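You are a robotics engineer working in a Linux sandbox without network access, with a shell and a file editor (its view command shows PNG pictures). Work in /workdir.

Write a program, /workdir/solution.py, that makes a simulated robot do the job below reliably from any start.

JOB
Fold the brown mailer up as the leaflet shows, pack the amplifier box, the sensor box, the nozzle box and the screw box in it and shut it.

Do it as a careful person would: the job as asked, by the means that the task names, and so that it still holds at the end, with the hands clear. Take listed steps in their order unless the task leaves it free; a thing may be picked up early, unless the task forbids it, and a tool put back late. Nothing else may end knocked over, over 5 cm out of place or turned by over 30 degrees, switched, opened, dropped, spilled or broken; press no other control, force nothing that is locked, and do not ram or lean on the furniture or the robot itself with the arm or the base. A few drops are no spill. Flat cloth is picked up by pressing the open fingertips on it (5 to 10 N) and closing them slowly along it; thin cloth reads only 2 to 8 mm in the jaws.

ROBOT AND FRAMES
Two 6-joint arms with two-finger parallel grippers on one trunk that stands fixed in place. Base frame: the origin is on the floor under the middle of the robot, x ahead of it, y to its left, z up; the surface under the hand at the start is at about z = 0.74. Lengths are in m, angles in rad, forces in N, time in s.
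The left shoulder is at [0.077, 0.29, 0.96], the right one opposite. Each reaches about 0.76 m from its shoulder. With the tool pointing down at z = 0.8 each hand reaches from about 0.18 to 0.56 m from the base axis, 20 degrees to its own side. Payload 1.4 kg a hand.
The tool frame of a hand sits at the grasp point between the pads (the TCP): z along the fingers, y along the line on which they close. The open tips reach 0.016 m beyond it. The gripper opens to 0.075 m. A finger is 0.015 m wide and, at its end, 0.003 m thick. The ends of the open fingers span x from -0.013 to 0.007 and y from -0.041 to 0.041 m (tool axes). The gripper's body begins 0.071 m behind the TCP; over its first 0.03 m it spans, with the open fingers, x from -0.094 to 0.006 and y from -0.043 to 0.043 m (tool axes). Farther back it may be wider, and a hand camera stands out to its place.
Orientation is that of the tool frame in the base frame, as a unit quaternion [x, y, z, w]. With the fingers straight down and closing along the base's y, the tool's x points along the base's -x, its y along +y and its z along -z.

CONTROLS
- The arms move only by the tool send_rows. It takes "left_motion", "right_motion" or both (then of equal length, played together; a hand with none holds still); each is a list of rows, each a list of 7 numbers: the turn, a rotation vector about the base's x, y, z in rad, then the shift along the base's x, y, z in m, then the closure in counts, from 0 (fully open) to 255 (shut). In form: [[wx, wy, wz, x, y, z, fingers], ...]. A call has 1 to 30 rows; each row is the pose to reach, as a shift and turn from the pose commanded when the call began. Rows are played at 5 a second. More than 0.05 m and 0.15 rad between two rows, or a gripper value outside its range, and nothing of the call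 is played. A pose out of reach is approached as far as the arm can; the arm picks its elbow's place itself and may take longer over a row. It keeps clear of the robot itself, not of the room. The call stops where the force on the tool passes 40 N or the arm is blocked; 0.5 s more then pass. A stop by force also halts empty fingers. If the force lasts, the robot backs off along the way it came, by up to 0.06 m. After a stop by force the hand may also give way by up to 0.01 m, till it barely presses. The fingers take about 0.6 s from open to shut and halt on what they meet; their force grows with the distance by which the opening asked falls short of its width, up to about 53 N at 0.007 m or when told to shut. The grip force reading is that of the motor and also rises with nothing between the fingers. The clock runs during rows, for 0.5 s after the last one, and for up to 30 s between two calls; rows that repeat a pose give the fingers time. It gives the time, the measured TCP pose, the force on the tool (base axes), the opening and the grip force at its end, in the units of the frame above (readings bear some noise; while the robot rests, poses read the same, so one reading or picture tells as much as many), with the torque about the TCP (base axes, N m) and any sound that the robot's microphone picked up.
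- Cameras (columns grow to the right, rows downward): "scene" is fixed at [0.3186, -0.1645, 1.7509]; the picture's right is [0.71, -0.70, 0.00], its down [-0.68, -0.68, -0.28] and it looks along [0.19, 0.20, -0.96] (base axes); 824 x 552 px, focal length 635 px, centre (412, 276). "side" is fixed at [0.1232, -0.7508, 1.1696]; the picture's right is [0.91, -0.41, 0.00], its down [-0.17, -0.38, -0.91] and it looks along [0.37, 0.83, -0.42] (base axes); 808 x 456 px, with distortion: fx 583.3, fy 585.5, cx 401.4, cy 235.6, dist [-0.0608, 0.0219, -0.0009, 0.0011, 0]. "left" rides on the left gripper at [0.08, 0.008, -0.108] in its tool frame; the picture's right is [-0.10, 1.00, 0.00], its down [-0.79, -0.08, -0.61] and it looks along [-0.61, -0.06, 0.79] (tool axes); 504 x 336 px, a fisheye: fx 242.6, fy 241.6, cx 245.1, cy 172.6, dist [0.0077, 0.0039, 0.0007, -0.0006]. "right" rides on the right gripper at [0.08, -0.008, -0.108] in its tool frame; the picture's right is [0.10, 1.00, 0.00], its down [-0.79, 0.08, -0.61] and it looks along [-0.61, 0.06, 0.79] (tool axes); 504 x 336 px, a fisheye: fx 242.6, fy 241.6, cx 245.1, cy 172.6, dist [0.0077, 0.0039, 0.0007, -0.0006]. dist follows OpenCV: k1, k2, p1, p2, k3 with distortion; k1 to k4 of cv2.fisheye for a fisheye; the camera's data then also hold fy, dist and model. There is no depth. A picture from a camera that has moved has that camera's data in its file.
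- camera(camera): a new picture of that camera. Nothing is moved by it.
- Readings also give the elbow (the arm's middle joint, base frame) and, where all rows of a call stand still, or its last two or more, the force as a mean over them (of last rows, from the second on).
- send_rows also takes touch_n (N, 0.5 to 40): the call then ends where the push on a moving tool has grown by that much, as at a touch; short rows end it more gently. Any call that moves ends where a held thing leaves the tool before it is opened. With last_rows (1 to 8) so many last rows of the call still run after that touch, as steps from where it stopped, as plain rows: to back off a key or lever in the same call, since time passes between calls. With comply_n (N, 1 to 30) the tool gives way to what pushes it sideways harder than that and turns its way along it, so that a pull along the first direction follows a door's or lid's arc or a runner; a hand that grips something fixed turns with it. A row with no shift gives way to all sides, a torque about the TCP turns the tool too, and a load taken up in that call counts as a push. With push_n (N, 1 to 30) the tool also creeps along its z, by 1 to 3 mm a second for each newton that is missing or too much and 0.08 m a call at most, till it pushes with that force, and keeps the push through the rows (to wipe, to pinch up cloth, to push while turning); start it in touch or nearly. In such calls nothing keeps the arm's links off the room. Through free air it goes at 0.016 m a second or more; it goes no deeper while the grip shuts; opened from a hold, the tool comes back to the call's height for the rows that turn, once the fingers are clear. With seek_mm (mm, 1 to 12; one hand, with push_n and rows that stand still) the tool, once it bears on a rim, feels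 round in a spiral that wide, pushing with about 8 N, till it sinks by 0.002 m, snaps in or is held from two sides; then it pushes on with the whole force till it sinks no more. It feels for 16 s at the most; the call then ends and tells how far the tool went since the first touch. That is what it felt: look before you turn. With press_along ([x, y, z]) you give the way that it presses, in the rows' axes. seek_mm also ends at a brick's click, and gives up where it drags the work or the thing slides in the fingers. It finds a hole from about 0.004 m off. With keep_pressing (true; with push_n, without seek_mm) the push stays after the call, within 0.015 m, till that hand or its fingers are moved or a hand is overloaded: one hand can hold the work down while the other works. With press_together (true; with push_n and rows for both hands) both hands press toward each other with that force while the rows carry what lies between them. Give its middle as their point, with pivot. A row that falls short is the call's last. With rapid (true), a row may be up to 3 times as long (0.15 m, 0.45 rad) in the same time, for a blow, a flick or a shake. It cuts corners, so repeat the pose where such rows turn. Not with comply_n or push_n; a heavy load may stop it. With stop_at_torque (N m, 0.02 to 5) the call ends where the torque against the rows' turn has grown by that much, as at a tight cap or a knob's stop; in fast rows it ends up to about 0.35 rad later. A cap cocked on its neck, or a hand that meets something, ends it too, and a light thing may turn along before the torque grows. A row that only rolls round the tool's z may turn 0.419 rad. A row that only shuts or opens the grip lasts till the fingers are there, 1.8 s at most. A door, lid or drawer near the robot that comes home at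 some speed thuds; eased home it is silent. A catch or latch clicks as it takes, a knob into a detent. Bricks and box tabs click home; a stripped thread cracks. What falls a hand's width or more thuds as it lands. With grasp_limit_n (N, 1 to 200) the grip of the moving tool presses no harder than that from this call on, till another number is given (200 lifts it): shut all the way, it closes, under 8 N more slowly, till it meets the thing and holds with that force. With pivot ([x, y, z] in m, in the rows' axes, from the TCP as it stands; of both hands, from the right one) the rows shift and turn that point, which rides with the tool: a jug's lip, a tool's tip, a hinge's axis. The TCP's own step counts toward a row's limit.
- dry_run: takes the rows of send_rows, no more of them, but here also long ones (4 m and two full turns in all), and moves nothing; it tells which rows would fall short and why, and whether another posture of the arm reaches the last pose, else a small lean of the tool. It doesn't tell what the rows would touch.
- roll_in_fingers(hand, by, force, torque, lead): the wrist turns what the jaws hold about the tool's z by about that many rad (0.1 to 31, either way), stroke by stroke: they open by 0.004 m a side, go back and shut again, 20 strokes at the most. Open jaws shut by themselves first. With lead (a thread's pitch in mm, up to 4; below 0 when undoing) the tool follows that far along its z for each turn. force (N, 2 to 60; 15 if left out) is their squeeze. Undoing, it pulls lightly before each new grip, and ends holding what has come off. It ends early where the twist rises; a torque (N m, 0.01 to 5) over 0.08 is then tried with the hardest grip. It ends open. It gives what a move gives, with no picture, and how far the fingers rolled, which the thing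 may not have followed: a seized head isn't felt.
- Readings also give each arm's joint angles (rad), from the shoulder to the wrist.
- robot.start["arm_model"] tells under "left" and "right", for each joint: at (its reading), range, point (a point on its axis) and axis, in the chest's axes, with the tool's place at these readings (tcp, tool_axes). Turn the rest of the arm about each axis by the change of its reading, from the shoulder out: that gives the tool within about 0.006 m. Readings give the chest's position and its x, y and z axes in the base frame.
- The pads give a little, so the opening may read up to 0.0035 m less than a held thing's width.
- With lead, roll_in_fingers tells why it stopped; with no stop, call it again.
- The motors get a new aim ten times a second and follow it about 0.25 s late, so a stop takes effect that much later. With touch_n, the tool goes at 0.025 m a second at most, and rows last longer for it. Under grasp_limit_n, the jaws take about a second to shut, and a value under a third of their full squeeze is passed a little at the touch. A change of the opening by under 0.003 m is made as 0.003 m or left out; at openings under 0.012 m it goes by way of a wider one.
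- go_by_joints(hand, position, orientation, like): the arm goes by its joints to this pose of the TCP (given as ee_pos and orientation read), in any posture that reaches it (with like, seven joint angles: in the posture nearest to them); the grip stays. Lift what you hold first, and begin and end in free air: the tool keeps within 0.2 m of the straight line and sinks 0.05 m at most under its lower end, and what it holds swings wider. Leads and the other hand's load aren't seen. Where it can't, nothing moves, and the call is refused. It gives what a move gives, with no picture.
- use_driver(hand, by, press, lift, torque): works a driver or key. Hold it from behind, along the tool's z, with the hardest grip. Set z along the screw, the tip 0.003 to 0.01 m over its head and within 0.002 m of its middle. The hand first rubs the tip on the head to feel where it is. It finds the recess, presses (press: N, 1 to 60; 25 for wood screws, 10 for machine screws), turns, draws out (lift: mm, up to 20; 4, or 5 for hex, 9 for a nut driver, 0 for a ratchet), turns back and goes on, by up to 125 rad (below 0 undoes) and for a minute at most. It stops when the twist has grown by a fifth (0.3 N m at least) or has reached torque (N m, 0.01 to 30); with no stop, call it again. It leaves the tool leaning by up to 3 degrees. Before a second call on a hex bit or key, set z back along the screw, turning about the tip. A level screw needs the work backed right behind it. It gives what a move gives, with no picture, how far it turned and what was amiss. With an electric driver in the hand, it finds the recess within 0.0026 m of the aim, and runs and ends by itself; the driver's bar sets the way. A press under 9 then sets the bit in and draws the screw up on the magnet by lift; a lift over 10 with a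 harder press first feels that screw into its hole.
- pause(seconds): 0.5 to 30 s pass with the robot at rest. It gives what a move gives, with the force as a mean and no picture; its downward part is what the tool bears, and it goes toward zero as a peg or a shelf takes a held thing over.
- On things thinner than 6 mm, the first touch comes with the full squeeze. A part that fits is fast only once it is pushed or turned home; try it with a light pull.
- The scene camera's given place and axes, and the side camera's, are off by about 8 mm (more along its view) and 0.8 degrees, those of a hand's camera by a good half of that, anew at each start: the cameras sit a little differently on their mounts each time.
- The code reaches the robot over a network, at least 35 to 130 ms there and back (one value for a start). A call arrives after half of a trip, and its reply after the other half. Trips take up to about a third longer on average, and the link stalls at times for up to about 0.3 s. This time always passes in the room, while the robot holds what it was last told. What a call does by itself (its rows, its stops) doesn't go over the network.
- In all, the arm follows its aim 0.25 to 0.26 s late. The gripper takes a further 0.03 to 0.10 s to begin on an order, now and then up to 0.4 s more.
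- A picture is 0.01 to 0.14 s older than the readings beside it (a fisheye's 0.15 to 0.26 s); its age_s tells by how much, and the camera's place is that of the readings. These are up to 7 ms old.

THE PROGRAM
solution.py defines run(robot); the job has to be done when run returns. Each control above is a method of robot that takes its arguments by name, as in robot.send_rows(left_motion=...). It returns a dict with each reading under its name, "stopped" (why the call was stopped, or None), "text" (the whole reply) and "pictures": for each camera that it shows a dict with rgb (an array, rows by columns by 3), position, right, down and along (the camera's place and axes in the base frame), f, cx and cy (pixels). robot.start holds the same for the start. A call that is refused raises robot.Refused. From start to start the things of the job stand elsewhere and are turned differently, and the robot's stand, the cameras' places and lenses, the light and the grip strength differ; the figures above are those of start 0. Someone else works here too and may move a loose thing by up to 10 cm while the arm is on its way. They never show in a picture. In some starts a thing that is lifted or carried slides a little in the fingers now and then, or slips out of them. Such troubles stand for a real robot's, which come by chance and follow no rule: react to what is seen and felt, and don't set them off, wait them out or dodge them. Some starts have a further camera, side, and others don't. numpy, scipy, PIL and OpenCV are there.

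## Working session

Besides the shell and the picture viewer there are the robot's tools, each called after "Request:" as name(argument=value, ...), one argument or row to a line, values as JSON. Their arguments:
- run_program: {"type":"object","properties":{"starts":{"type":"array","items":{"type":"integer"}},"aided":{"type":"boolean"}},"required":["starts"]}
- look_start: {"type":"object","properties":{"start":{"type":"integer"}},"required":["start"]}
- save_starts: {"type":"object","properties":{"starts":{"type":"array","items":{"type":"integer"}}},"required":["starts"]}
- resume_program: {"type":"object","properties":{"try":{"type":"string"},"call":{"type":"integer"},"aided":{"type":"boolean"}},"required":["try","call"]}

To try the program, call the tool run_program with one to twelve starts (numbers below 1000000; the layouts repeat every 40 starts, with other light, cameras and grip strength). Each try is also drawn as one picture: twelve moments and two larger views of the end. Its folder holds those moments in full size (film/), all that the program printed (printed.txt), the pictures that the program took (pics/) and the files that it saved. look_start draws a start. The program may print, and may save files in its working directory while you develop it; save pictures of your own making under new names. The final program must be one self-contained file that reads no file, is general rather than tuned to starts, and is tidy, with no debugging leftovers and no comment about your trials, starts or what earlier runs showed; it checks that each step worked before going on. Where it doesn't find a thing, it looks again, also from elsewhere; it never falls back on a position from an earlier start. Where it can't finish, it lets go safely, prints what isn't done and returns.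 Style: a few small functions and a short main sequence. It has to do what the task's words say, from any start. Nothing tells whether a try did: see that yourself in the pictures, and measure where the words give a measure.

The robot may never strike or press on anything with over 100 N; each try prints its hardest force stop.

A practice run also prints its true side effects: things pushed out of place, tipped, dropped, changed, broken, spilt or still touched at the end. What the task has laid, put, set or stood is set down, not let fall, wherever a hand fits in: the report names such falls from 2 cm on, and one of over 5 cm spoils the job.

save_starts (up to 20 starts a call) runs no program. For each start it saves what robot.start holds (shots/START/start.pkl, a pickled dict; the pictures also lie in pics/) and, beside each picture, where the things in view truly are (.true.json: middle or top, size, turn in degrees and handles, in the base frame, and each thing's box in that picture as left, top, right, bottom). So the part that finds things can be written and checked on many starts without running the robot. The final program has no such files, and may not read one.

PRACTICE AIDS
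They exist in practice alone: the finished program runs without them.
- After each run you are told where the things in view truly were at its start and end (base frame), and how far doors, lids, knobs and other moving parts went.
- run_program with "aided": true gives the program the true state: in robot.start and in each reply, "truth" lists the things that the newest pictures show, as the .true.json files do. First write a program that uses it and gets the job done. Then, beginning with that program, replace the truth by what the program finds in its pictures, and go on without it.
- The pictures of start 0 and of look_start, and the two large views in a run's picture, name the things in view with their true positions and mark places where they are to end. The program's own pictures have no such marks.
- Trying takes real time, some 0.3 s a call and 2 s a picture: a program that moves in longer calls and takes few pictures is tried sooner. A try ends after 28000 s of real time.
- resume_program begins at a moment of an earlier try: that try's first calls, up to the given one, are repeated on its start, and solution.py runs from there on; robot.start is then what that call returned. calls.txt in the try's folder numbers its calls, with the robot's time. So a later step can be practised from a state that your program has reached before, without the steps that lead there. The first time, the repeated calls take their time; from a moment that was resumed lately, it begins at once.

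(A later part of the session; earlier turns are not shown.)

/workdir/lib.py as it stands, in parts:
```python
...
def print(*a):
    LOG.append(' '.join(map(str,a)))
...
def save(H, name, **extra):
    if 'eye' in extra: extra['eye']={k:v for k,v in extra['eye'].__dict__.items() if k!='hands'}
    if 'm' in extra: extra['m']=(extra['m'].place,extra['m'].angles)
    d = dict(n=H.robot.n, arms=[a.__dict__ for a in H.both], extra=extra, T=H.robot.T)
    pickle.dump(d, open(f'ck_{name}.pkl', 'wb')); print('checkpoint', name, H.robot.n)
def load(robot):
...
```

Request:
run_program(
  starts=[0,1,2,3,4,5,6,8],
  aided=true,
)

```text
start 0: the program ran to its end; ended at 954 s after 350 calls; force stops 1, the hardest at 40 N; side effects: none; picture: runs/085_start0/film.png
truly, at the start (base frame, m): brown mailer middle [0.438, 0.002, 0.741], turned -85.0 degrees; amplifier box middle [0.579, 0.292, 0.749], turned 9.0 degrees; brown mailer inside top [0.442, 0.002, 0.743], turned -85.0 degrees; sensor box middle [0.473, 0.335, 0.749], turned 78.0 degrees; nozzle box middle [0.476, -0.351, 0.749], turned 4.0 degrees; screw box middle [0.606, -0.188, 0.749], turned -160.0 degrees; brown mailer left front ear middle [0.346, 0.107, 0.741], turned to -0.0 degrees (shut 90.0, open 0.0); brown mailer left wall top middle [0.423, 0.156, 0.741], turned to 0.0 degrees (shut 90.0, open 0.0); brown mailer left outer wall middle [0.426, 0.124, 0.741], turned to -0.0 degrees (shut 90.0, open 0.0); brown mailer left inner wall middle [0.42, 0.187, 0.741], turned to 0.0 degrees (shut 90.0, open 0.0); brown mailer right front ear middle [0.367, -0.119, 0.741], turned to -0.0 degrees (shut 90.0, open 0.0); brown mailer front wall middle [0.355, -0.006, 0.741], turned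 to 0.0 degrees (shut 90.0, open 0.0); brown mailer right outer wall middle [0.449, -0.12, 0.741], turned to -0.0 degrees (shut 90.0, open 0.0); brown mailer right wall top middle [0.452, -0.153, 0.741], turned to 0.0 degrees (shut 90.0, open 0.0); brown mailer right inner wall middle [0.455, -0.184, 0.741], turned to 0.0 degrees (shut 90.0, open 0.0); brown mailer left back ear middle [0.508, 0.122, 0.741], turned to 0.0 degrees (shut 90.0, open 0.0)
truly, at the end (base frame, m): brown mailer middle [0.381, -0.033, 0.741], turned -69.0 degrees; amplifier box middle [0.367, 0.025, 0.752], turned 16.0 degrees; brown mailer inside top [0.385, -0.032, 0.743], turned -69.0 degrees; sensor box middle [0.409, -0.019, 0.752], turned 109.0 degrees; nozzle box middle [0.406, -0.078, 0.752], turned 24.0 degrees; screw box middle [0.364, -0.041, 0.752], turned 109.0 degrees; spare lead coupler middle [0.288, 0.798, 0.807], turned 0.0 degrees; brown mailer right wall top middle [0.414, -0.118, 0.8], turned to 81.8 degrees (shut 90.0, open 0.0); brown mailer right outer wall middle [0.415, -0.121, 0.771], turned to 89.6 degrees (shut 90.0, open 0.0); brown mailer right inner wall middle [0.412, -0.114, 0.772], turned to 97.4 degrees (shut 90.0, open 0.0); brown mailer front wall middle [0.331, -0.053, 0.77], turned to 90.0 degrees (shut 90.0, open 0.0); washer bin middle [0.56, 1.038, 0.892], turned 0.0 degrees; brown mailer right lid wing middle [0.484, -0.079, 0.851], turned to 96.9 degrees (shut 90.0, open 0.0); nut bin middle [0.38, 1.038, 0.892], turned 0.0 degrees; blue t-shirt middle [0.528, -0.652, 0.73], its own corners (two of the hem, then the upper outer ends) [[0.605, -0.468, 0.722], [0.677, -0.543, 0.722], [0.504, -0.652, 0.733], [0.558, -0.668, 0.729]], the middle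 of its top edge [0.734, -0.765, 0.732], 29% lying open
truly, parts that move: brown mailer left front ear turns from 90 (shut) to 0 (open) degrees: -0 at the start, -47.8 to 153.8 on the way, 89.5 at the end; brown mailer left wall top turns from 90 (shut) to 0 (open) degrees: 0 at the start, -0.1 to 92.6 on the way, 90 at the end; brown mailer left outer wall turns from 90 (shut) to 0 (open) degrees: -0 at the start, -0 to 90.5 on the way, 89.5 at the end; brown mailer left inner wall turns from 90 (shut) to 0 (open) degrees: 0 at the start, -0.1 to 135.3 on the way, 89.3 at the end; brown mailer right front ear turns from 90 (shut) to 0 (open) degrees: -0 at the start, -47.8 to 154.8 on the way, 89.5 at the end; brown mailer front wall turns from 90 (shut) to 0 (open) degrees: 0 at the start, 0 to 153.8 on the way, 90 at the end; brown mailer right outer wall turns from 90 (shut) to 0 (open) degrees: -0 at the start, -0 to 90.4 on the way, 89.6 at the end; brown mailer right wall top turns from 90 (shut) to 0 (open) degrees: 0 at the start, 0 to 98.1 on the way, 81.8 at the end
END [350] SEE q0.97 [384.5 -47.6] 18.6 err [  3.5 -14.6] -2.4 F=90/90 B=85/91? lid=-22/-75? flap=0/66? Lfe=90/90? Rfe=90/90 Lbe=90/90? Rbe=90/90? Lw=96/91? Rw=90/97 Lo=90/90? Ro=90/90 Lt=90/90? Rt=90/82 Li=90/89? Ri=90/97 amp(8,59,12,-5,t0) sen(31,3,12,88,t0) noz(7,-51,12,3,t0) scr(-19,-1,12,88,t0)
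real 1399

start 1: the program ran to its end; ended at 984 s after 347 calls; force stops 2, the hardest at 42 N; side effects: none; picture: runs/085_start1/film.png
truly, at the start (base frame, m): brown mailer middle [0.314, -0.049, 0.741], turned -89.0 degrees; amplifier box middle [0.558, 0.206, 0.749], turned -94.0 degrees; brown mailer inside top [0.318, -0.048, 0.743], turned -89.0 degrees; sensor box middle [0.303, 0.308, 0.749], turned 148.0 degrees; nozzle box middle [0.477, -0.258, 0.749], turned 46.0 degrees; screw box middle [0.574, -0.268, 0.749], turned 103.0 degrees; brown mailer left wall top middle [0.311, 0.106, 0.741], turned to 0.0 degrees (shut 90.0, open 0.0); brown mailer left outer wall middle [0.311, 0.074, 0.741], turned to -0.0 degrees (shut 90.0, open 0.0); brown mailer right back ear middle [0.398, -0.16, 0.741], turned to 0.0 degrees (shut 90.0, open 0.0); brown mailer left inner wall middle [0.31, 0.138, 0.741], turned to 0.0 degrees (shut 90.0, open 0.0); brown mailer right outer wall middle [0.317, -0.171, 0.741], turned to -0.0 degrees (shut 90.0, open 0.0); brown mailer right wall top middle [0.318, -0.203, 0.741], turned to 0.0 degrees (shut 90.0, open 0.0); brown mailer left back ear middle [0.393, 0.067, 0.741], turned to 0.0 degrees (shut 90.0, open 0.0); brown mailer right inner wall middle [0.318, -0.235, 0.741], turned to 0.0 degrees (shut 90.0, open 0.0); brown mailer left front ear middle [0.23, 0.063, 0.741], turned to -0.0 degrees (shut 90.0, open 0.0); brown mailer right lid wing middle [0.481, -0.148, 0.741], turned to 0.0 degrees (shut 90.0, open 0.0)
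truly, at the end (base frame, m): brown mailer middle [0.448, -0.001, 0.741], turned -97.0 degrees; amplifier box middle [0.463, 0.058, 0.752], turned -11.0 degrees; brown mailer inside top [0.452, -0.002, 0.743], turned -97.0 degrees; sensor box middle [0.476, 0.001, 0.752], turned 80.0 degrees; nozzle box middle [0.447, -0.051, 0.752], turned -5.0 degrees; screw box middle [0.429, -0.003, 0.752], turned 84.0 degrees; spare lead coupler middle [0.188, 0.748, 0.807], turned 0.0 degrees; spare lead coupler middle [0.128, 0.766, 0.807], turned 0.0 degrees; blue t-shirt middle [0.428, -0.702, 0.73], its own corners (two of the hem, then the upper outer ends) [[0.505, -0.518, 0.722], [0.577, -0.593, 0.722], [0.404, -0.702, 0.733], [0.458, -0.718, 0.729]], the middle of its top edge [0.634, -0.815, 0.732], 29% lying open; brown mailer right wall top middle [0.437, -0.091, 0.8], turned to 89.5 degrees (shut 90.0, open 0.0); brown mailer right lid wing middle [0.436, -0.082, 0.813], turned to 91.1 degrees (shut 90.0, open 0.0); spare lead plug middle [0.003, 0.766, 0.816], turned 0.0 degrees; brown mailer right outer wall middle [0.437, -0.094, 0.771], turned to 89.5 degrees (shut 90.0, open 0.0); brown mailer left front ear middle [0.429, 0.092, 0.769], turned to 89.5 degrees (shut 90.0, open 0.0); brown mailer right inner wall middle [0.438, -0.087, 0.771], turned to 89.8 degrees (shut 90.0, open 0.0); spare lead plug middle [-0.037, 0.748, 0.816], turned 0.0 degrees
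truly, parts that move: brown mailer left wall top turns from 90 (shut) to 0 (open) degrees: 0 at the start, 0 to 97.6 on the way, 83.2 at the end; brown mailer left outer wall turns from 90 (shut) to 0 (open) degrees: -0 at the start, -0 to 90.5 on the way, 89.6 at the end; brown mailer right back ear turns from 90 (shut) to 0 (open) degrees: 0 at the start, -78.5 to 147.2 on the way, 89.5 at the end; brown mailer left inner wall turns from 90 (shut) to 0 (open) degrees: 0 at the start, 0 to 97.1 on the way, 96.1 at the end; brown mailer right outer wall turns from 90 (shut) to 0 (open) degrees: -0 at the start, -0 to 90.3 on the way, 89.5 at the end; brown mailer right wall top turns from 90 (shut) to 0 (open) degrees: 0 at the start, -0.1 to 91.2 on the way, 89.5 at the end; brown mailer left back ear turns from 90 (shut) to 0 (open) degrees: 0 at the start, -78.5 to 148.9 on the way, 89.5 at the end; brown mailer right inner wall turns from 90 (shut) to 0 (open) degrees: 0 at the start, 0 to 109.9 on the way, 89.8 at the end
END [347] SEE q0.97 [444.1  -2.9] -6.7 err [-3.9 -1.9] 0.3 F=90/91? B=90/91? lid=85/81? flap=84/49? Lfe=90/90 Rfe=90/90 Lbe=90/90? Rbe=90/90? Lw=90/89? Rw=90/91 Lo=90/90? Ro=90/90 Lt=90/83? Rt=90/90 Li=90/96? Ri=90/90 amp(8,60,12,-4,t0) sen(28,5,12,87,t0) noz(5,-50,12,2,t0) scr(-19,-4,12,-89,t0)
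real 1423

start 2: the program ran to its end; ended at 315 s after 141 calls; force stops 0; side effects: parcel front is still touched; sensor box is still touched; picture: runs/085_start2/film.png
truly, at the start (base frame, m): brown mailer middle [0.478, -0.105, 0.741], turned -112.0 degrees; amplifier box middle [0.376, 0.179, 0.749], turned -30.0 degrees; brown mailer inside top [0.482, -0.106, 0.743], turned -112.0 degrees; sensor box middle [0.502, 0.184, 0.749], turned -179.0 degrees; nozzle box middle [0.515, -0.444, 0.749], turned 46.0 degrees; screw box middle [0.642, -0.398, 0.749], turned -166.0 degrees; brown mailer right inner wall middle [0.407, -0.277, 0.741], turned to 0.0 degrees (shut 90.0, open 0.0); brown mailer right front ear middle [0.36, -0.179, 0.741], turned to -0.0 degrees (shut 90.0, open 0.0); brown mailer right wall top middle [0.419, -0.248, 0.741], turned to 0.0 degrees (shut 90.0, open 0.0); brown mailer left front ear middle [0.446, 0.031, 0.741], turned to -0.0 degrees (shut 90.0, open 0.0); brown mailer right outer wall middle [0.432, -0.218, 0.741], turned to -0.0 degrees (shut 90.0, open 0.0); brown mailer front wall middle [0.402, -0.073, 0.741], turned to 0.0 degrees (shut 90.0, open 0.0); brown mailer right back ear middle [0.51, -0.241, 0.741], turned to 0.0 degrees (shut 90.0, open 0.0); brown mailer left outer wall middle [0.525, 0.008, 0.741], turned to -0.0 degrees (shut 90.0, open 0.0); brown mailer left wall top middle [0.538, 0.038, 0.741], turned to 0.0 degrees (shut 90.0, open 0.0); brown mailer left inner wall middle [0.55, 0.068, 0.741], turned to 0.0 degrees (shut 90.0, open 0.0)
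truly, at the end (base frame, m): brown mailer middle [0.434, 0.043, 0.746], turned -178.0 degrees; amplifier box middle [0.63, 0.262, 0.749], turned 0.0 degrees; brown mailer inside top [0.435, 0.039, 0.747], turned -178.0 degrees; sensor box middle [0.533, 0.227, 0.749], turned -89.0 degrees; nozzle box middle [0.515, -0.444, 0.749], turned 46.0 degrees; screw box middle [0.597, -0.391, 0.749], turned -141.0 degrees; brown mailer front wall middle [0.431, 0.125, 0.754], turned to 0.7 degrees (shut 90.0, open 0.0); brown mailer tuck flap middle [0.438, -0.063, 0.919], turned to -1.6 degrees (shut 90.0, open 0.0); brown mailer left front ear middle [0.545, 0.128, 0.754], turned to 0.2 degrees (shut 90.0, open 0.0); brown mailer lid middle [0.437, -0.032, 0.848], turned to -22.4 degrees (shut 90.0, open 0.0); brown mailer right front ear middle [0.318, 0.12, 0.754], turned to 0.3 degrees (shut 90.0, open 0.0); brown mailer left outer wall middle [0.557, 0.048, 0.746], turned to 0.1 degrees (shut 90.0, open 0.0); brown mailer right lid wing middle [0.334, -0.036, 0.848], turned to 0.1 degrees (shut 90.0, open 0.0); brown mailer left wall top middle [0.589, 0.049, 0.746], turned to -0.0 degrees (shut 90.0, open 0.0); brown mailer back wall middle [0.436, -0.011, 0.771], turned to 94.3 degrees (shut 90.0, open 0.0); brown mailer left lid wing middle [0.54, -0.028, 0.848], turned to 0.1 degrees (shut 90.0, open 0.0)
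truly, parts that move: brown mailer right inner wall turns from 90 (shut) to 0 (open) degrees: 0 at the start, 0 to 0 on the way, 0 at the end; brown mailer right front ear turns from 90 (shut) to 0 (open) degrees: -0 at the start, -0 to 0.3 on the way, 0.3 at the end; brown mailer right wall top turns from 90 (shut) to 0 (open) degrees: 0 at the start, 0 to 0.5 on the way, 0.4 at the end; brown mailer left front ear turns from 90 (shut) to 0 (open) degrees: -0 at the start, -0 to 0.2 on the way, 0.2 at the end; brown mailer right outer wall turns from 90 (shut) to 0 (open) degrees: -0 at the start, -0 to 0.2 on the way, 0.1 at the end; brown mailer front wall turns from 90 (shut) to 0 (open) degrees: 0 at the start, 0 to 0.7 on the way, 0.7 at the end; brown mailer right back ear turns from 90 (shut) to 0 (open) degrees: 0 at the start, -78.7 to 0.2 on the way, -45.2 at the end; brown mailer left outer wall turns from 90 (shut) to 0 (open) degrees: -0 at the start, -0 to 0.5 on the way, 0.1 at the end
FAILED 3 Failed('the mailer does not look as it should')
real 525

start 3: the program ran to its end; ended at 158 s after 94 calls; force stops 0; side effects: none; picture: runs/085_start3/film.png
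truly, at the start (base frame, m): brown mailer middle [0.37, 0.06, 0.741], turned -101.0 degrees; amplifier box middle [0.54, 0.353, 0.749], turned 74.0 degrees; brown mailer inside top [0.374, 0.06, 0.743], turned -101.0 degrees; sensor box middle [0.427, 0.378, 0.749], turned -149.0 degrees; nozzle box middle [0.456, -0.18, 0.749], turned 13.0 degrees; screw box middle [0.587, -0.23, 0.749], turned -46.0 degrees; brown mailer right inner wall middle [0.333, -0.122, 0.741], turned to 0.0 degrees (shut 90.0, open 0.0); brown mailer right wall top middle [0.339, -0.091, 0.741], turned to 0.0 degrees (shut 90.0, open 0.0); brown mailer right outer wall middle [0.346, -0.06, 0.741], turned to -0.0 degrees (shut 90.0, open 0.0); brown mailer right front ear middle [0.268, -0.035, 0.741], turned to -0.0 degrees (shut 90.0, open 0.0); brown mailer right back ear middle [0.428, -0.067, 0.741], turned to 0.0 degrees (shut 90.0, open 0.0); brown mailer front wall middle [0.289, 0.077, 0.741], turned to 0.0 degrees (shut 90.0, open 0.0); brown mailer right lid wing middle [0.511, -0.073, 0.741], turned to 0.0 degrees (shut 90.0, open 0.0); brown mailer back wall middle [0.452, 0.044, 0.741], turned to -0.0 degrees (shut 90.0, open 0.0); brown mailer lid middle [0.531, 0.028, 0.741], turned to -0.0 degrees (shut 90.0, open 0.0); spare lead coupler middle [0.238, 0.898, 0.807], turned 0.0 degrees
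truly, at the end (base frame, m): brown mailer middle [0.37, 0.06, 0.741], turned -101.0 degrees; amplifier box middle [0.54, 0.353, 0.749], turned 74.0 degrees; brown mailer inside top [0.374, 0.06, 0.743], turned -101.0 degrees; sensor box middle [0.427, 0.378, 0.749], turned -149.0 degrees; nozzle box middle [0.665, -0.267, 0.749], turned 0.0 degrees; screw box middle [0.587, -0.23, 0.749], turned -46.0 degrees; brown mailer left inner wall middle [0.407, 0.243, 0.741], turned to 0.0 degrees (shut 90.0, open 0.0); brown mailer left front ear middle [0.313, 0.188, 0.741], turned to -0.0 degrees (shut 90.0, open 0.0); blue t-shirt middle [0.478, -0.552, 0.73], its own corners (two of the hem, then the upper outer ends) [[0.555, -0.368, 0.722], [0.627, -0.443, 0.722], [0.454, -0.552, 0.733], [0.508, -0.568, 0.729]], the middle of its top edge [0.684, -0.665, 0.732], 29% lying open; brown mailer left wall top middle [0.401, 0.212, 0.741], turned to 0.0 degrees (shut 90.0, open 0.0); brown mailer left outer wall middle [0.394, 0.181, 0.741], turned to -0.0 degrees (shut 90.0, open 0.0); brown mailer right inner wall middle [0.333, -0.122, 0.741], turned to 0.0 degrees (shut 90.0, open 0.0); brown mailer right wall top middle [0.339, -0.091, 0.741], turned to 0.0 degrees (shut 90.0, open 0.0); brown mailer left back ear middle [0.473, 0.156, 0.741], turned to 0.0 degrees (shut 90.0, open 0.0); brown mailer front wall middle [0.289, 0.077, 0.741], turned to 0.0 degrees (shut 90.0, open 0.0); brown mailer right outer wall middle [0.346, -0.06, 0.741], turned to -0.0 degrees (shut 90.0, open 0.0)
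truly, parts that move: brown mailer right inner wall turns from 90 (shut) to 0 (open) degrees: 0 at the start, 0 to 0 on the way, 0 at the end; brown mailer right wall top turns from 90 (shut) to 0 (open) degrees: 0 at the start, 0 to 0 on the way, 0 at the end; brown mailer right outer wall turns from 90 (shut) to 0 (open) degrees: -0 at the start, -0 to -0 on the way, -0 at the end; brown mailer right front ear turns from 90 (shut) to 0 (open) degrees: -0 at the start, -0 to -0 on the way, -0 at the end; brown mailer right back ear turns from 90 (shut) to 0 (open) degrees: 0 at the start, 0 to 0 on the way, 0 at the end; brown mailer front wall turns from 90 (shut) to 0 (open) degrees: 0 at the start, 0 to 0 on the way, 0 at the end; brown mailer right lid wing turns from 90 (shut) to 0 (open) degrees: 0 at the start, 0 to 0 on the way, 0 at the end; brown mailer back wall turns from 90 (shut) to 0 (open) degrees: -0 at the start, -0 to -0 on the way, -0 at the end
FAILED 0 Failed('there is no place for the sensor box')
real 317

start 4: the program ran to its end; ended at 641 s after 225 calls; force stops 2, the hardest at 43 N; side effects: none; picture: runs/085_start4/film.png
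truly, at the start (base frame, m): brown mailer middle [0.409, 0.091, 0.741], turned -74.0 degrees; amplifier box middle [0.44, 0.39, 0.749], turned -56.0 degrees; brown mailer inside top [0.413, 0.092, 0.743], turned -74.0 degrees; sensor box middle [0.287, 0.252, 0.749], turned -76.0 degrees; nozzle box middle [0.383, -0.324, 0.749], turned -42.0 degrees; screw box middle [0.398, -0.254, 0.749], turned 8.0 degrees; brown mailer left outer wall middle [0.376, 0.209, 0.741], turned to -0.0 degrees (shut 90.0, open 0.0); brown mailer left wall top middle [0.367, 0.24, 0.741], turned to 0.0 degrees (shut 90.0, open 0.0); brown mailer left inner wall middle [0.359, 0.271, 0.741], turned to 0.0 degrees (shut 90.0, open 0.0); brown mailer right front ear middle [0.362, -0.041, 0.741], turned to -0.0 degrees (shut 90.0, open 0.0); brown mailer left front ear middle [0.3, 0.178, 0.741], turned to -0.0 degrees (shut 90.0, open 0.0); brown mailer left back ear middle [0.457, 0.223, 0.741], turned to 0.0 degrees (shut 90.0, open 0.0); brown mailer right wall top middle [0.451, -0.058, 0.741], turned to 0.0 degrees (shut 90.0, open 0.0); brown mailer right inner wall middle [0.46, -0.089, 0.741], turned to 0.0 degrees (shut 90.0, open 0.0); brown mailer right outer wall middle [0.443, -0.027, 0.741], turned to -0.0 degrees (shut 90.0, open 0.0); brown mailer front wall middle [0.33, 0.069, 0.741], turned to 0.0 degrees (shut 90.0, open 0.0)
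truly, at the end (base frame, m): brown mailer middle [0.401, 0.004, 0.741], turned -87.0 degrees; amplifier box middle [0.44, 0.39, 0.749], turned -56.0 degrees; brown mailer inside top [0.405, 0.005, 0.743], turned -87.0 degrees; sensor box middle [0.303, 0.372, 0.749], turned 40.0 degrees; nozzle box middle [0.609, -0.321, 0.749], turned 0.0 degrees; screw box middle [0.503, -0.301, 0.749], turned -90.0 degrees; brown mailer left inner wall middle [0.391, 0.191, 0.742], turned to -0.0 degrees (shut 90.0, open 0.0); blue t-shirt middle [0.478, -0.602, 0.73], its own corners (two of the hem, then the upper outer ends) [[0.555, -0.418, 0.722], [0.627, -0.493, 0.722], [0.454, -0.602, 0.733], [0.508, -0.618, 0.729]], the middle of its top edge [0.684, -0.715, 0.732], 29% lying open; brown mailer left wall top middle [0.393, 0.159, 0.742], turned to -0.1 degrees (shut 90.0, open 0.0); brown mailer right wall top middle [0.408, -0.125, 0.79], turned to 40.4 degrees (shut 90.0, open 0.0); brown mailer right inner wall middle [0.406, -0.097, 0.8], turned to 74.8 degrees (shut 90.0, open 0.0); brown mailer left outer wall middle [0.395, 0.127, 0.742], turned to 0.2 degrees (shut 90.0, open 0.0); brown mailer left front ear middle [0.367, 0.092, 0.769], turned to 90.5 degrees (shut 90.0, open 0.0); brown mailer right outer wall middle [0.407, -0.107, 0.764], turned to 51.2 degrees (shut 90.0, open 0.0); brown mailer left lid wing middle [0.47, 0.111, 0.848], turned to 0.1 degrees (shut 90.0, open 0.0); brown mailer right front ear middle [0.376, -0.087, 0.769], turned to 89.1 degrees (shut 90.0, open 0.0)
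truly, parts that move: brown mailer left outer wall turns from 90 (shut) to 0 (open) degrees: -0 at the start, -0 to 0.4 on the way, 0.2 at the end; brown mailer left wall top turns from 90 (shut) to 0 (open) degrees: 0 at the start, -0.1 to 0 on the way, -0.1 at the end; brown mailer left inner wall turns from 90 (shut) to 0 (open) degrees: 0 at the start, 0 to 0 on the way, -0 at the end; brown mailer right front ear turns from 90 (shut) to 0 (open) degrees: -0 at the start, -77.3 to 152.8 on the way, 89.1 at the end; brown mailer left front ear turns from 90 (shut) to 0 (open) degrees: -0 at the start, -77.3 to 151.9 on the way, 90.5 at the end; brown mailer left back ear turns from 90 (shut) to 0 (open) degrees: 0 at the start, -78.8 to 147.9 on the way, 88.1 at the end; brown mailer right wall top turns from 90 (shut) to 0 (open) degrees: 0 at the start, -0.2 to 72.8 on the way, 40.4 at the end; brown mailer right inner wall turns from 90 (shut) to 0 (open) degrees: 0 at the start, 0 to 136.2 on the way, 74.8 at the end
FAILED 6 Failed('the right wall has not clicked in')
real 947

start 5: the program ran to its end; ended at 935 s after 341 calls; force stops 2, the hardest at 40 N; side effects: none; picture: runs/085_start5/film.png
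truly, at the start (base frame, m): brown mailer middle [0.441, 0.105, 0.741], turned -81.0 degrees; amplifier box middle [0.408, 0.383, 0.749], turned -136.0 degrees; brown mailer inside top [0.445, 0.106, 0.743], turned -81.0 degrees; sensor box middle [0.601, 0.347, 0.749], turned 151.0 degrees; nozzle box middle [0.371, -0.279, 0.749], turned 158.0 degrees; screw box middle [0.52, -0.232, 0.749], turned -37.0 degrees; brown mailer left front ear middle [0.343, 0.205, 0.741], turned to -0.0 degrees (shut 90.0, open 0.0); brown mailer left wall top middle [0.418, 0.259, 0.741], turned to 0.0 degrees (shut 90.0, open 0.0); brown mailer left outer wall middle [0.423, 0.227, 0.741], turned to -0.0 degrees (shut 90.0, open 0.0); brown mailer left inner wall middle [0.413, 0.29, 0.741], turned to 0.0 degrees (shut 90.0, open 0.0); brown mailer left back ear middle [0.505, 0.23, 0.741], turned to 0.0 degrees (shut 90.0, open 0.0); brown mailer front wall middle [0.359, 0.093, 0.741], turned to 0.0 degrees (shut 90.0, open 0.0); brown mailer right front ear middle [0.378, -0.019, 0.741], turned to -0.0 degrees (shut 90.0, open 0.0); brown mailer right inner wall middle [0.469, -0.079, 0.741], turned to 0.0 degrees (shut 90.0, open 0.0); brown mailer right wall top middle [0.465, -0.048, 0.741], turned to 0.0 degrees (shut 90.0, open 0.0); brown mailer back wall middle [0.523, 0.118, 0.741], turned to -0.0 degrees (shut 90.0, open 0.0)
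truly, at the end (base frame, m): brown mailer middle [0.438, -0.01, 0.741], turned -90.0 degrees; amplifier box middle [0.447, 0.053, 0.752], turned 176.0 degrees; brown mailer inside top [0.442, -0.01, 0.743], turned -90.0 degrees; sensor box middle [0.465, -0.003, 0.752], turned 87.0 degrees; nozzle box middle [0.445, -0.06, 0.752], turned -179.0 degrees; screw box middle [0.423, -0.011, 0.752], turned -90.0 degrees; blue t-shirt middle [0.528, -0.602, 0.73], its own corners (two of the hem, then the upper outer ends) [[0.605, -0.418, 0.722], [0.677, -0.493, 0.722], [0.504, -0.602, 0.733], [0.558, -0.618, 0.729]], the middle of its top edge [0.734, -0.715, 0.732], 29% lying open; brown mailer right lid wing middle [0.438, -0.092, 0.819], turned to 90.2 degrees (shut 90.0, open 0.0); brown mailer right wall top middle [0.439, -0.1, 0.8], turned to 89.9 degrees (shut 90.0, open 0.0); brown mailer right outer wall middle [0.439, -0.104, 0.771], turned to 89.5 degrees (shut 90.0, open 0.0); brown mailer right inner wall middle [0.439, -0.097, 0.771], turned to 89.4 degrees (shut 90.0, open 0.0)
truly, parts that move: brown mailer left front ear turns from 90 (shut) to 0 (open) degrees: -0 at the start, -77 to 152.3 on the way, 89.5 at the end; brown mailer left wall top turns from 90 (shut) to 0 (open) degrees: 0 at the start, 0 to 96.8 on the way, 83.2 at the end; brown mailer left outer wall turns from 90 (shut) to 0 (open) degrees: -0 at the start, -0 to 90.4 on the way, 89.6 at the end; brown mailer left inner wall turns from 90 (shut) to 0 (open) degrees: 0 at the start, 0 to 99.3 on the way, 96.1 at the end; brown mailer left back ear turns from 90 (shut) to 0 (open) degrees: 0 at the start, -78.7 to 148.4 on the way, 89.5 at the end; brown mailer front wall turns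 from 90 (shut) to 0 (open) degrees: 0 at the start, 0 to 162.3 on the way, 90.3 at the end; brown mailer right front ear turns from 90 (shut) to 0 (open) degrees: -0 at the start, -77 to 154.2 on the way, 89.5 at the end; brown mailer right inner wall turns from 90 (shut) to 0 (open) degrees: 0 at the start, 0 to 111.5 on the way, 89.4 at the end
END [341] SEE q0.98 [450.  -14.5] -0.5 err [12.  -4.5] -0.5 F=90/90? B=92/91? lid=90/72? flap=90/-46? Lfe=90/90? Rfe=90/90 Lbe=90/90? Rbe=90/90? Lw=90/90? Rw=90/90 Lo=90/90? Ro=90/90 Lt=90/83? Rt=90/90 Li=90/96? Ri=90/89 amp(9,63,12,-4,t0) sen(27,7,12,87,t0) noz(7,-50,12,1,t0) scr(-15,-1,12,-90,t0)
real 1312

start 6: the program ran to its end; ended at 604 s after 218 calls; force stops 0; side effects: none; picture: runs/085_start6/film.png
truly, at the start (base frame, m): brown mailer middle [0.489, 0.006, 0.741], turned 99.0 degrees; amplifier box middle [0.408, 0.4, 0.749], turned 81.0 degrees; brown mailer inside top [0.485, 0.005, 0.743], turned 99.0 degrees; sensor box middle [0.568, 0.329, 0.749], turned -23.0 degrees; nozzle box middle [0.413, -0.201, 0.749], turned -34.0 degrees; screw box middle [0.649, -0.242, 0.749], turned 148.0 degrees; blue t-shirt middle [0.528, -0.552, 0.73], its own corners (two of the hem, then the upper outer ends) [[0.605, -0.368, 0.722], [0.677, -0.443, 0.722], [0.504, -0.552, 0.733], [0.558, -0.568, 0.729]], the middle of its top edge [0.734, -0.665, 0.732], 29% lying open; brown mailer left lid wing middle [0.342, -0.122, 0.741], turned to 0.0 degrees (shut 90.0, open 0.0); brown mailer left back ear middle [0.426, -0.119, 0.741], turned to 0.0 degrees (shut 90.0, open 0.0); brown mailer left inner wall middle [0.518, -0.179, 0.741], turned to 0.0 degrees (shut 90.0, open 0.0); brown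 mailer left wall top middle [0.513, -0.147, 0.741], turned to 0.0 degrees (shut 90.0, open 0.0); brown mailer right inner wall middle [0.46, 0.19, 0.741], turned to 0.0 degrees (shut 90.0, open 0.0)
truly, at the end (base frame, m): brown mailer middle [0.416, -0.007, 0.741], turned -92.0 degrees; amplifier box middle [0.408, 0.4, 0.749], turned 81.0 degrees; brown mailer inside top [0.42, -0.007, 0.743], turned -92.0 degrees; sensor box middle [0.568, 0.329, 0.749], turned -23.0 degrees; nozzle box middle [0.562, -0.251, 0.749], turned -26.0 degrees; screw box middle [0.617, -0.233, 0.749], turned 90.0 degrees; brown mailer left inner wall middle [0.422, 0.18, 0.742], turned to -0.0 degrees (shut 90.0, open 0.0); brown mailer right wall top middle [0.412, -0.136, 0.79], turned to 39.0 degrees (shut 90.0, open 0.0); blue t-shirt middle [0.528, -0.552, 0.73], its own corners (two of the hem, then the upper outer ends) [[0.605, -0.368, 0.722], [0.677, -0.443, 0.722], [0.504, -0.552, 0.733], [0.558, -0.568, 0.729]], the middle of its top edge [0.734, -0.665, 0.732], 29% lying open; brown mailer left wall top middle [0.421, 0.148, 0.742], turned to -0.0 degrees (shut 90.0, open 0.0); brown mailer right inner wall middle [0.413, -0.11, 0.805], turned to 65.4 degrees (shut 90.0, open 0.0); brown mailer right outer wall middle [0.413, -0.118, 0.764], turned to 51.4 degrees (shut 90.0, open 0.0); brown mailer right front ear middle [0.384, -0.096, 0.769], turned to 89.1 degrees (shut 90.0, open 0.0); brown mailer right lid wing middle [0.485, -0.112, 0.849], turned to 0.1 degrees (shut 90.0, open 0.0); brown mailer left outer wall middle [0.42, 0.116, 0.742], turned to 0.4 degrees (shut 90.0, open 0.0); brown mailer left front ear middle [0.389, 0.083, 0.769], turned to 92.5 degrees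 (shut 90.0, open 0.0)
truly, parts that move: brown mailer left lid wing turns from 90 (shut) to 0 (open) degrees: 0 at the start, 0 to 0.1 on the way, 0 at the end; brown mailer left back ear turns from 90 (shut) to 0 (open) degrees: 0 at the start, -78.7 to 146.3 on the way, 87.1 at the end; brown mailer left inner wall turns from 90 (shut) to 0 (open) degrees: 0 at the start, 0 to 0 on the way, -0 at the end; brown mailer left wall top turns from 90 (shut) to 0 (open) degrees: 0 at the start, 0 to 0 on the way, -0 at the end; brown mailer right inner wall turns from 90 (shut) to 0 (open) degrees: 0 at the start, 0 to 111.4 on the way, 65.4 at the end; brown mailer right wall top turns from 90 (shut) to 0 (open) degrees: 0 at the start, 0 to 70.1 on the way, 39 at the end; brown mailer right lid wing turns from 90 (shut) to 0 (open) degrees: 0 at the start, 0 to 0.1 on the way, 0.1 at the end; brown mailer right back ear turns from 90 (shut) to 0 (open) degrees: 0 at the start, -78.7 to 146 on the way, 87.6 at the end
FAILED 6 Failed('the right wall has not clicked in')
real 883

start 8: the program ran to its end; ended at 957 s after 369 calls; force stops 1, the hardest at 40 N; side effects: none; picture: runs/085_start8/film.png
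truly, at the start (base frame, m): brown mailer middle [0.401, 0.007, 0.741], turned -88.0 degrees; amplifier box middle [0.462, 0.265, 0.749], turned 133.0 degrees; brown mailer inside top [0.405, 0.007, 0.743], turned -88.0 degrees; sensor box middle [0.324, 0.325, 0.749], turned 123.0 degrees; nozzle box middle [0.532, -0.334, 0.749], turned -128.0 degrees; screw box middle [0.513, -0.239, 0.749], turned -66.0 degrees; brown mailer left front ear middle [0.315, 0.118, 0.741], turned to -0.0 degrees (shut 90.0, open 0.0); brown mailer left wall top middle [0.396, 0.162, 0.741], turned to 0.0 degrees (shut 90.0, open 0.0); brown mailer left inner wall middle [0.395, 0.194, 0.741], turned to 0.0 degrees (shut 90.0, open 0.0); brown mailer left outer wall middle [0.397, 0.13, 0.741], turned to -0.0 degrees (shut 90.0, open 0.0); brown mailer front wall middle [0.318, 0.005, 0.741], turned to 0.0 degrees (shut 90.0, open 0.0); brown mailer left back ear middle [0.479, 0.123, 0.741], turned to 0.0 degrees (shut 90.0, open 0.0); brown mailer back wall middle [0.484, 0.01, 0.741], turned to -0.0 degrees (shut 90.0, open 0.0); blue t-shirt middle [0.478, -0.602, 0.73], its own corners (two of the hem, then the upper outer ends) [[0.555, -0.418, 0.722], [0.627, -0.493, 0.722], [0.454, -0.602, 0.733], [0.508, -0.618, 0.729]], the middle of its top edge [0.684, -0.715, 0.732], 29% lying open; brown mailer right front ear middle [0.322, -0.109, 0.741], turned to -0.0 degrees (shut 90.0, open 0.0); brown mailer left lid wing middle [0.562, 0.115, 0.741], turned to 0.0 degrees (shut 90.0, open 0.0)
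truly, at the end (base frame, m): brown mailer middle [0.439, 0.01, 0.741], turned -87.0 degrees; amplifier box middle [0.441, 0.07, 0.752], turned 177.0 degrees; brown mailer inside top [0.443, 0.011, 0.743], turned -87.0 degrees; sensor box middle [0.465, 0.015, 0.752], turned -89.0 degrees; nozzle box middle [0.444, -0.041, 0.752], turned -176.0 degrees; screw box middle [0.42, 0.007, 0.752], turned -87.0 degrees; blue t-shirt middle [0.478, -0.602, 0.73], its own corners (two of the hem, then the upper outer ends) [[0.555, -0.418, 0.722], [0.627, -0.493, 0.722], [0.454, -0.602, 0.733], [0.508, -0.618, 0.729]], the middle of its top edge [0.684, -0.715, 0.732], 29% lying open; brown mailer left wall top middle [0.435, 0.1, 0.799], turned to 90.8 degrees (shut 90.0, open 0.0); brown mailer left lid wing middle [0.432, 0.093, 0.813], turned to 88.8 degrees (shut 90.0, open 0.0); brown mailer left front ear middle [0.405, 0.099, 0.769], turned to 89.5 degrees (shut 90.0, open 0.0); brown mailer left outer wall middle [0.434, 0.104, 0.771], turned to 89.5 degrees (shut 90.0, open 0.0); brown mailer left inner wall middle [0.435, 0.097, 0.771], turned to 88.5 degrees (shut 90.0, open 0.0); brown mailer right wall top middle [0.444, -0.08, 0.8], turned to 84.8 degrees (shut 90.0, open 0.0); brown mailer right lid wing middle [0.44, -0.072, 0.813], turned to 90.0 degrees (shut 90.0, open 0.0)
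truly, parts that move: brown mailer left front ear turns from 90 (shut) to 0 (open) degrees: -0 at the start, -68.7 to 150.1 on the way, 89.5 at the end; brown mailer left wall top turns from 90 (shut) to 0 (open) degrees: 0 at the start, -0.1 to 91.8 on the way, 90.8 at the end; brown mailer left inner wall turns from 90 (shut) to 0 (open) degrees: 0 at the start, -0.1 to 110.7 on the way, 88.5 at the end; brown mailer left outer wall turns from 90 (shut) to 0 (open) degrees: -0 at the start, -0 to 90.3 on the way, 89.5 at the end; brown mailer front wall turns from 90 (shut) to 0 (open) degrees: 0 at the start, 0 to 160.1 on the way, 91 at the end; brown mailer left back ear turns from 90 (shut) to 0 (open) degrees: 0 at the start, -78.6 to 148.2 on the way, 89.5 at the end; brown mailer back wall turns from 90 (shut) to 0 (open) degrees: -0 at the start, -0.1 to 162.4 on the way, 91.3 at the end; brown mailer right front ear turns from 90 (shut) to 0 (open) degrees: -0 at the start, -68.7 to 150.3 on the way, 89.5 at the end
END [369] SEE q0.97 [428.9  12.6] 4.0 err [-10.1   2.6] 1.0 F=90/91? B=84/91? lid=90/81? flap=90/47? Lfe=90/90 Rfe=90/90 Lbe=90/90? Rbe=90/90? Lw=90/89 Rw=90/90 Lo=90/90 Ro=90/90? Lt=90/91 Rt=90/85 Li=90/88 Ri=90/94? amp(5,60,12,-6,t0) sen(26,4,12,88,t0) noz(2,-51,12,1,t0) scr(-19,-2,12,-90,t0)
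real 1308
```

```bash
cd /workdir
cat > lg.py <<'E'
# usage: lg.py RUN start from_stage [to_stage]: condensed log
import sys,re
run,st,a=sys.argv[1:4]; b=sys.argv[4] if len(sys.argv)>4 else a; k=-1
for l in open(f'/workdir/runs/{run}_start{st}/log.txt'):
    if l.startswith('===='): k=int(l.split()[1])
    if int(a)<=k<=int(b) and not l.startswith(('checkpoint',)):
        l=re.sub(r' (?:[LR](?:fe|be|o)|F|B)=(?:8[89]|9[012])(?:/(?:8[89]|9[012]))?\??(?= |$)','',l.rstrip())
        if k>=8 : l=re.sub(r' [LR][ti]=\S+','',l)
        if k>8: l=re.sub(r' (amp|sen|noz|scr)\(\S+','',l)
        print(re.sub(r' +',' ',l)[:210])
E
for s in 0 1 5 8; do python3 lg.py 085 $s 10; done; grep -h "^cal" runs/085*/log.txt
```

```text
==== 10 shut t 884 real 1290
[337] wrenched: Lw=92 lid=-34 flap=98 Rw=97 | ([0.445, 0.009, 0.741], 4.0, 0)
 left tip [119.7 18.8 153.2] goal [113.9 14.1 144.6] F [-2.5 2.8 5.9] w 2.0 g 53.3 rot 2.4
 right tip [-54.8 -63.7 41.2] goal [-53.2 -62.5 47. ] F [ 1.2 -0.5 13.7] w 2.6 g 53.1 rot 0.6
[341] V: Lw=92 lid=-30 flap=61 Rw=97 | ([0.446, 0.009, 0.741], 4.0, 0)
 left tip [ 94.1 -17.4 127.2] goal [ 10.1 13.9 125.3] F [ 9.2 -3. 4.2] w 38.9 g 1.6 rot 11.6
 right tip [-55.6 -64.1 41.5] goal [-54.2 -62.4 47. ] F [ 0.9 1.1 13. ] w 2.6 g 53.3 rot 0.7
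[344] in: Lw=92 lid=-36 flap=60 Rw=97 | ([0.388, -0.02, 0.742], 5.0, 0)
 left tip [106.4 -9.3 111.2] goal [38. 39. 72.2] F [ 0.7 4.7 18.4] w 40.5 g 9.9 rot 37.1
[346] shut: Lw=91 lid=-78 flap=66 Rw=97 | ([0.356, -0.042, 0.741], 15.0, 0)
 left tip [125.1 -21.5 70.4] goal [61.7 49. 61. ] F [ 2.9 3.8 24.2] w 58.0 g 12.0 rot 14.4
[350] SEE q0.97 [384.5 -47.6] 18.6 err [ 3.5 -14.6] -2.4 B=85/91? lid=-22/-75? flap=0/66? Lw=96/91? Rw=90/97
==== 10 shut t 919 real 1324
[334] wrenched: Rw=91 lid=-30 flap=93 Lw=90 | ([0.442, -0.005, 0.741], -8.0, 0)
 left tip [108.6 37.5 149.1] goal [106.5 31.5 144.6] F [-2.3 -0.3 8.3] w 2.0 g 50.8 rot 1.4
 right tip [-59.1 -54.2 42.4] goal [-57.7 -51. 47. ] F [ 0.6 0.2 13.5] w 2.4 g 51.2 rot 0.9
[338] V: Rw=91 lid=37 flap=109 Lw=90 | ([0.442, -0.005, 0.741], -8.0, 0)
 left tip [ -4.8 28.8 126.2] goal [ 3.8 27.6 125.3] F [ 8.6 -2.3 3.6] w 39.6 g 0.5 rot 2.0
 right tip [-59.3 -54.5 41.8] goal [-57.7 -51. 47. ] F [ 0.6 -0.7 15.1] w 2.4 g 51.6 rot 0.7
[341] in: Rw=91 lid=60 flap=103 Lw=90 | ([0.459, -0.012, 0.741], -9.0, 0)
 left tip [-39.7 26. 88.5] goal [-47.3 31.1 72.2] F [ 0.3 0.6 12. ] w 38.8 g 5.6 rot 3.3
[343] shut: Rw=91 lid=87 flap=42 Lw=89 | ([0.447, -0.001, 0.741], -7.0, 0)
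 left tip [-61.3 29. 63. ] goal [-52.4 23.4 61. ] F [-0.5 0.3 16.3] w 58.8 g 0.1 rot 1.8
[347] SEE q0.97 [444.1 -2.9] -6.7 err [-3.9 -1.9] 0.3 lid=85/81? flap=84/49? Lw=90/89? Rw=90/91
==== 10 shut t 869 real 1222
[326] wrenched: Lw=90 lid=-28 flap=50 Rw=90 | ([0.437, -0.001, 0.741], -5.0, 0)
 left tip [127.2 30.7 153.9] goal [119.3 34. 144.6] F [-0.5 -2.5 4.5] w 5.0 g 57.3 rot 45.4
 right tip [-45.6 -53.5 41.8] goal [-43.7 -51. 47. ] F [ 1.8 1.3 12.9] w 2.4 g 57.0 rot 1.8
 STOP 329 send_rows stopped in row 14 (left hand): the force on the tool passed its limit at 40
[330] V: Lw=90 lid=3 flap=22 Rw=90 | ([0.436, 0.002, 0.743], -4.0, 1)
 right tip [-44.2 -52. 45.8] goal [-43.3 -53.1 47. ] F [-0.4 0.1 -0.2] w 2.4 g 56.5 rot 1.4
[333] in: Lw=90 lid=44 flap=24 Rw=90 | ([0.444, -0.01, 0.741], -3.0, 0)
 left tip [-9.1 33.5 91.5] goal [-22.6 36.9 72.2] F [-1.9 3.9 10.8] w 60.3 g 2.0 rot 3.6
[335] shut: Lw=90 lid=78 flap=-55 Rw=90 | ([0.442, -0.011, 0.741], -2.0, 0)
 left tip [-29.5 35.1 72.2] goal [-39.5 38.9 61. ] F [ 2.8 -0.8 15.9] w 56.6 g 3.2 rot 2.8
[341] SEE q0.98 [450. -14.5] -0.5 err [12. -4.5] -0.5 lid=90/72? flap=90/-46? Lw=90/90? Rw=90/90
==== 10 shut t 894 real 1225
[356] wrenched: Lw=89 lid=-38 flap=101 Rw=90? | ([0.426, 0.005, 0.741], 4.0, 0)
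 left tip [112.4 42.1 143. ] goal [109.5 36.4 144.6] F [-0.3 -2.1 6.8] w 2.1 g 50.6 rot 1.2
 right tip [-57.3 -48.5 42.7] goal [-54.9 -45.9 47. ] F [ 1.4 -0.6 15. ] w 2.3 g 51.0 rot 0.8
[360] V: Lw=89 lid=36 flap=107 Rw=90 | ([0.426, 0.005, 0.741], 4.0, 0)
 left tip [ -2. 35.8 127.7] goal [ 6.7 32.6 125.3] F [ 4.4 -2.1 4.3] w 38.6 g 1.5 rot 2.2
 right tip [-57.3 -48.2 42.9] goal [-54.9 -45.9 47. ] F [ 0.5 -0.3 16.7] w 2.3 g 51.2 rot 0.6
[363] in: Lw=89 lid=84 flap=69 Rw=90 | ([0.438, 0.011, 0.741], 3.0, 0)
 left tip [-52.5 36.1 57.9] goal [-38.9 26.5 72.2] F [-1.5 1.2 10.8] w 38.6 g 0.9 rot 3.8
[365] shut: Lw=89 lid=87 flap=39 Rw=90 | ([0.438, 0.011, 0.741], 3.0, 0)
 left tip [-65.8 35.4 62.2] goal [-58.4 26. 61. ] F [-3.3 2.1 16.9] w 58.8 g 0.0 rot 2.3
[369] SEE q0.97 [428.9 12.6] 4.0 err [-10.1 2.6] 1.0 B=84/91? lid=90/81? flap=90/47? Lw=90/89 Rw=90/90
cal left 14 / 14 rms [4.  6.5 8.3] max 27.5 [ 1.8 -0.4  0.5 -3.8 -0.3  3.7]
cal right 14 / 14 rms [1.9 2.9 2.4] max 8.7 [-1.8  0.2  0.1  1.9  1.5  0.6]
cal left 10 / 10 rms [1.1 1.1 1.9] max 4.9 [ 0.2  0.6 -0.7  0.5 -0.1 -2.8]
cal right 13 / 13 rms [1.1 0.8 1. ] max 2.5 [-0.6  0.3 -0.1  1.6  0.3 -0.1]
cal left 12 / 12 rms [2.8 4.2 7.6] max 18.5 [ 0.5  0.1  0.5 -2.9 -0.4  2.3]
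cal right 12 / 12 rms [1.  1.2 1. ] max 2.5 [ 0.3  0.1 -0.1 -0.3  2.7  0.1]
cal left 13 / 13 rms [1.6 1.2 1. ] max 3.9 [-1.2  0.2 -0.2  2.7 -2.6  3.1]
cal right 12 / 12 rms [1.1 0.9 1. ] max 1.8 [ 0.2  0.4 -0.3  2.7  0.9 -0.6]
cal left 12 / 12 rms [1.3 1.4 2. ] max 5.0 [-0.1 -0.2 -0.2 -2.6 -1.4  1. ]
cal right 12 / 12 rms [1.4 0.8 1.8] max 4.7 [-0.5  0.8 -0.6 -1.8 -0.3  1.7]
cal left 12 / 12 rms [3.7 5.7 5.8] max 19.1 [ 0.4 -0.5  0.4 -4.  -1.6 -0.7]
cal right 12 / 12 rms [1.2 0.7 1.6] max 3.9 [-1.1  0.8 -0.4 -1.3 -0.8  0.5]
cal left 14 / 14 rms [ 9.3  3.2 11.8] max 44.1 [ 0.3 -0.   0.   0.9  2.  -0.1]
cal right 14 / 14 rms [1.3 1.3 1. ] max 2.9 [ 0.9  0.3 -0.6  0.6  1.9  2.7]
cal left 14 / 14 rms [1.2 1.5 1.5] max 4.3 [-1.3  0.4  0.   1.8 -1.4 -0.3]
cal right 13 / 13 rms [0.8 1.2 0.9] max 2.1 [ 1.1  0.3 -0.2 -0.5  1.  -1.9]
```

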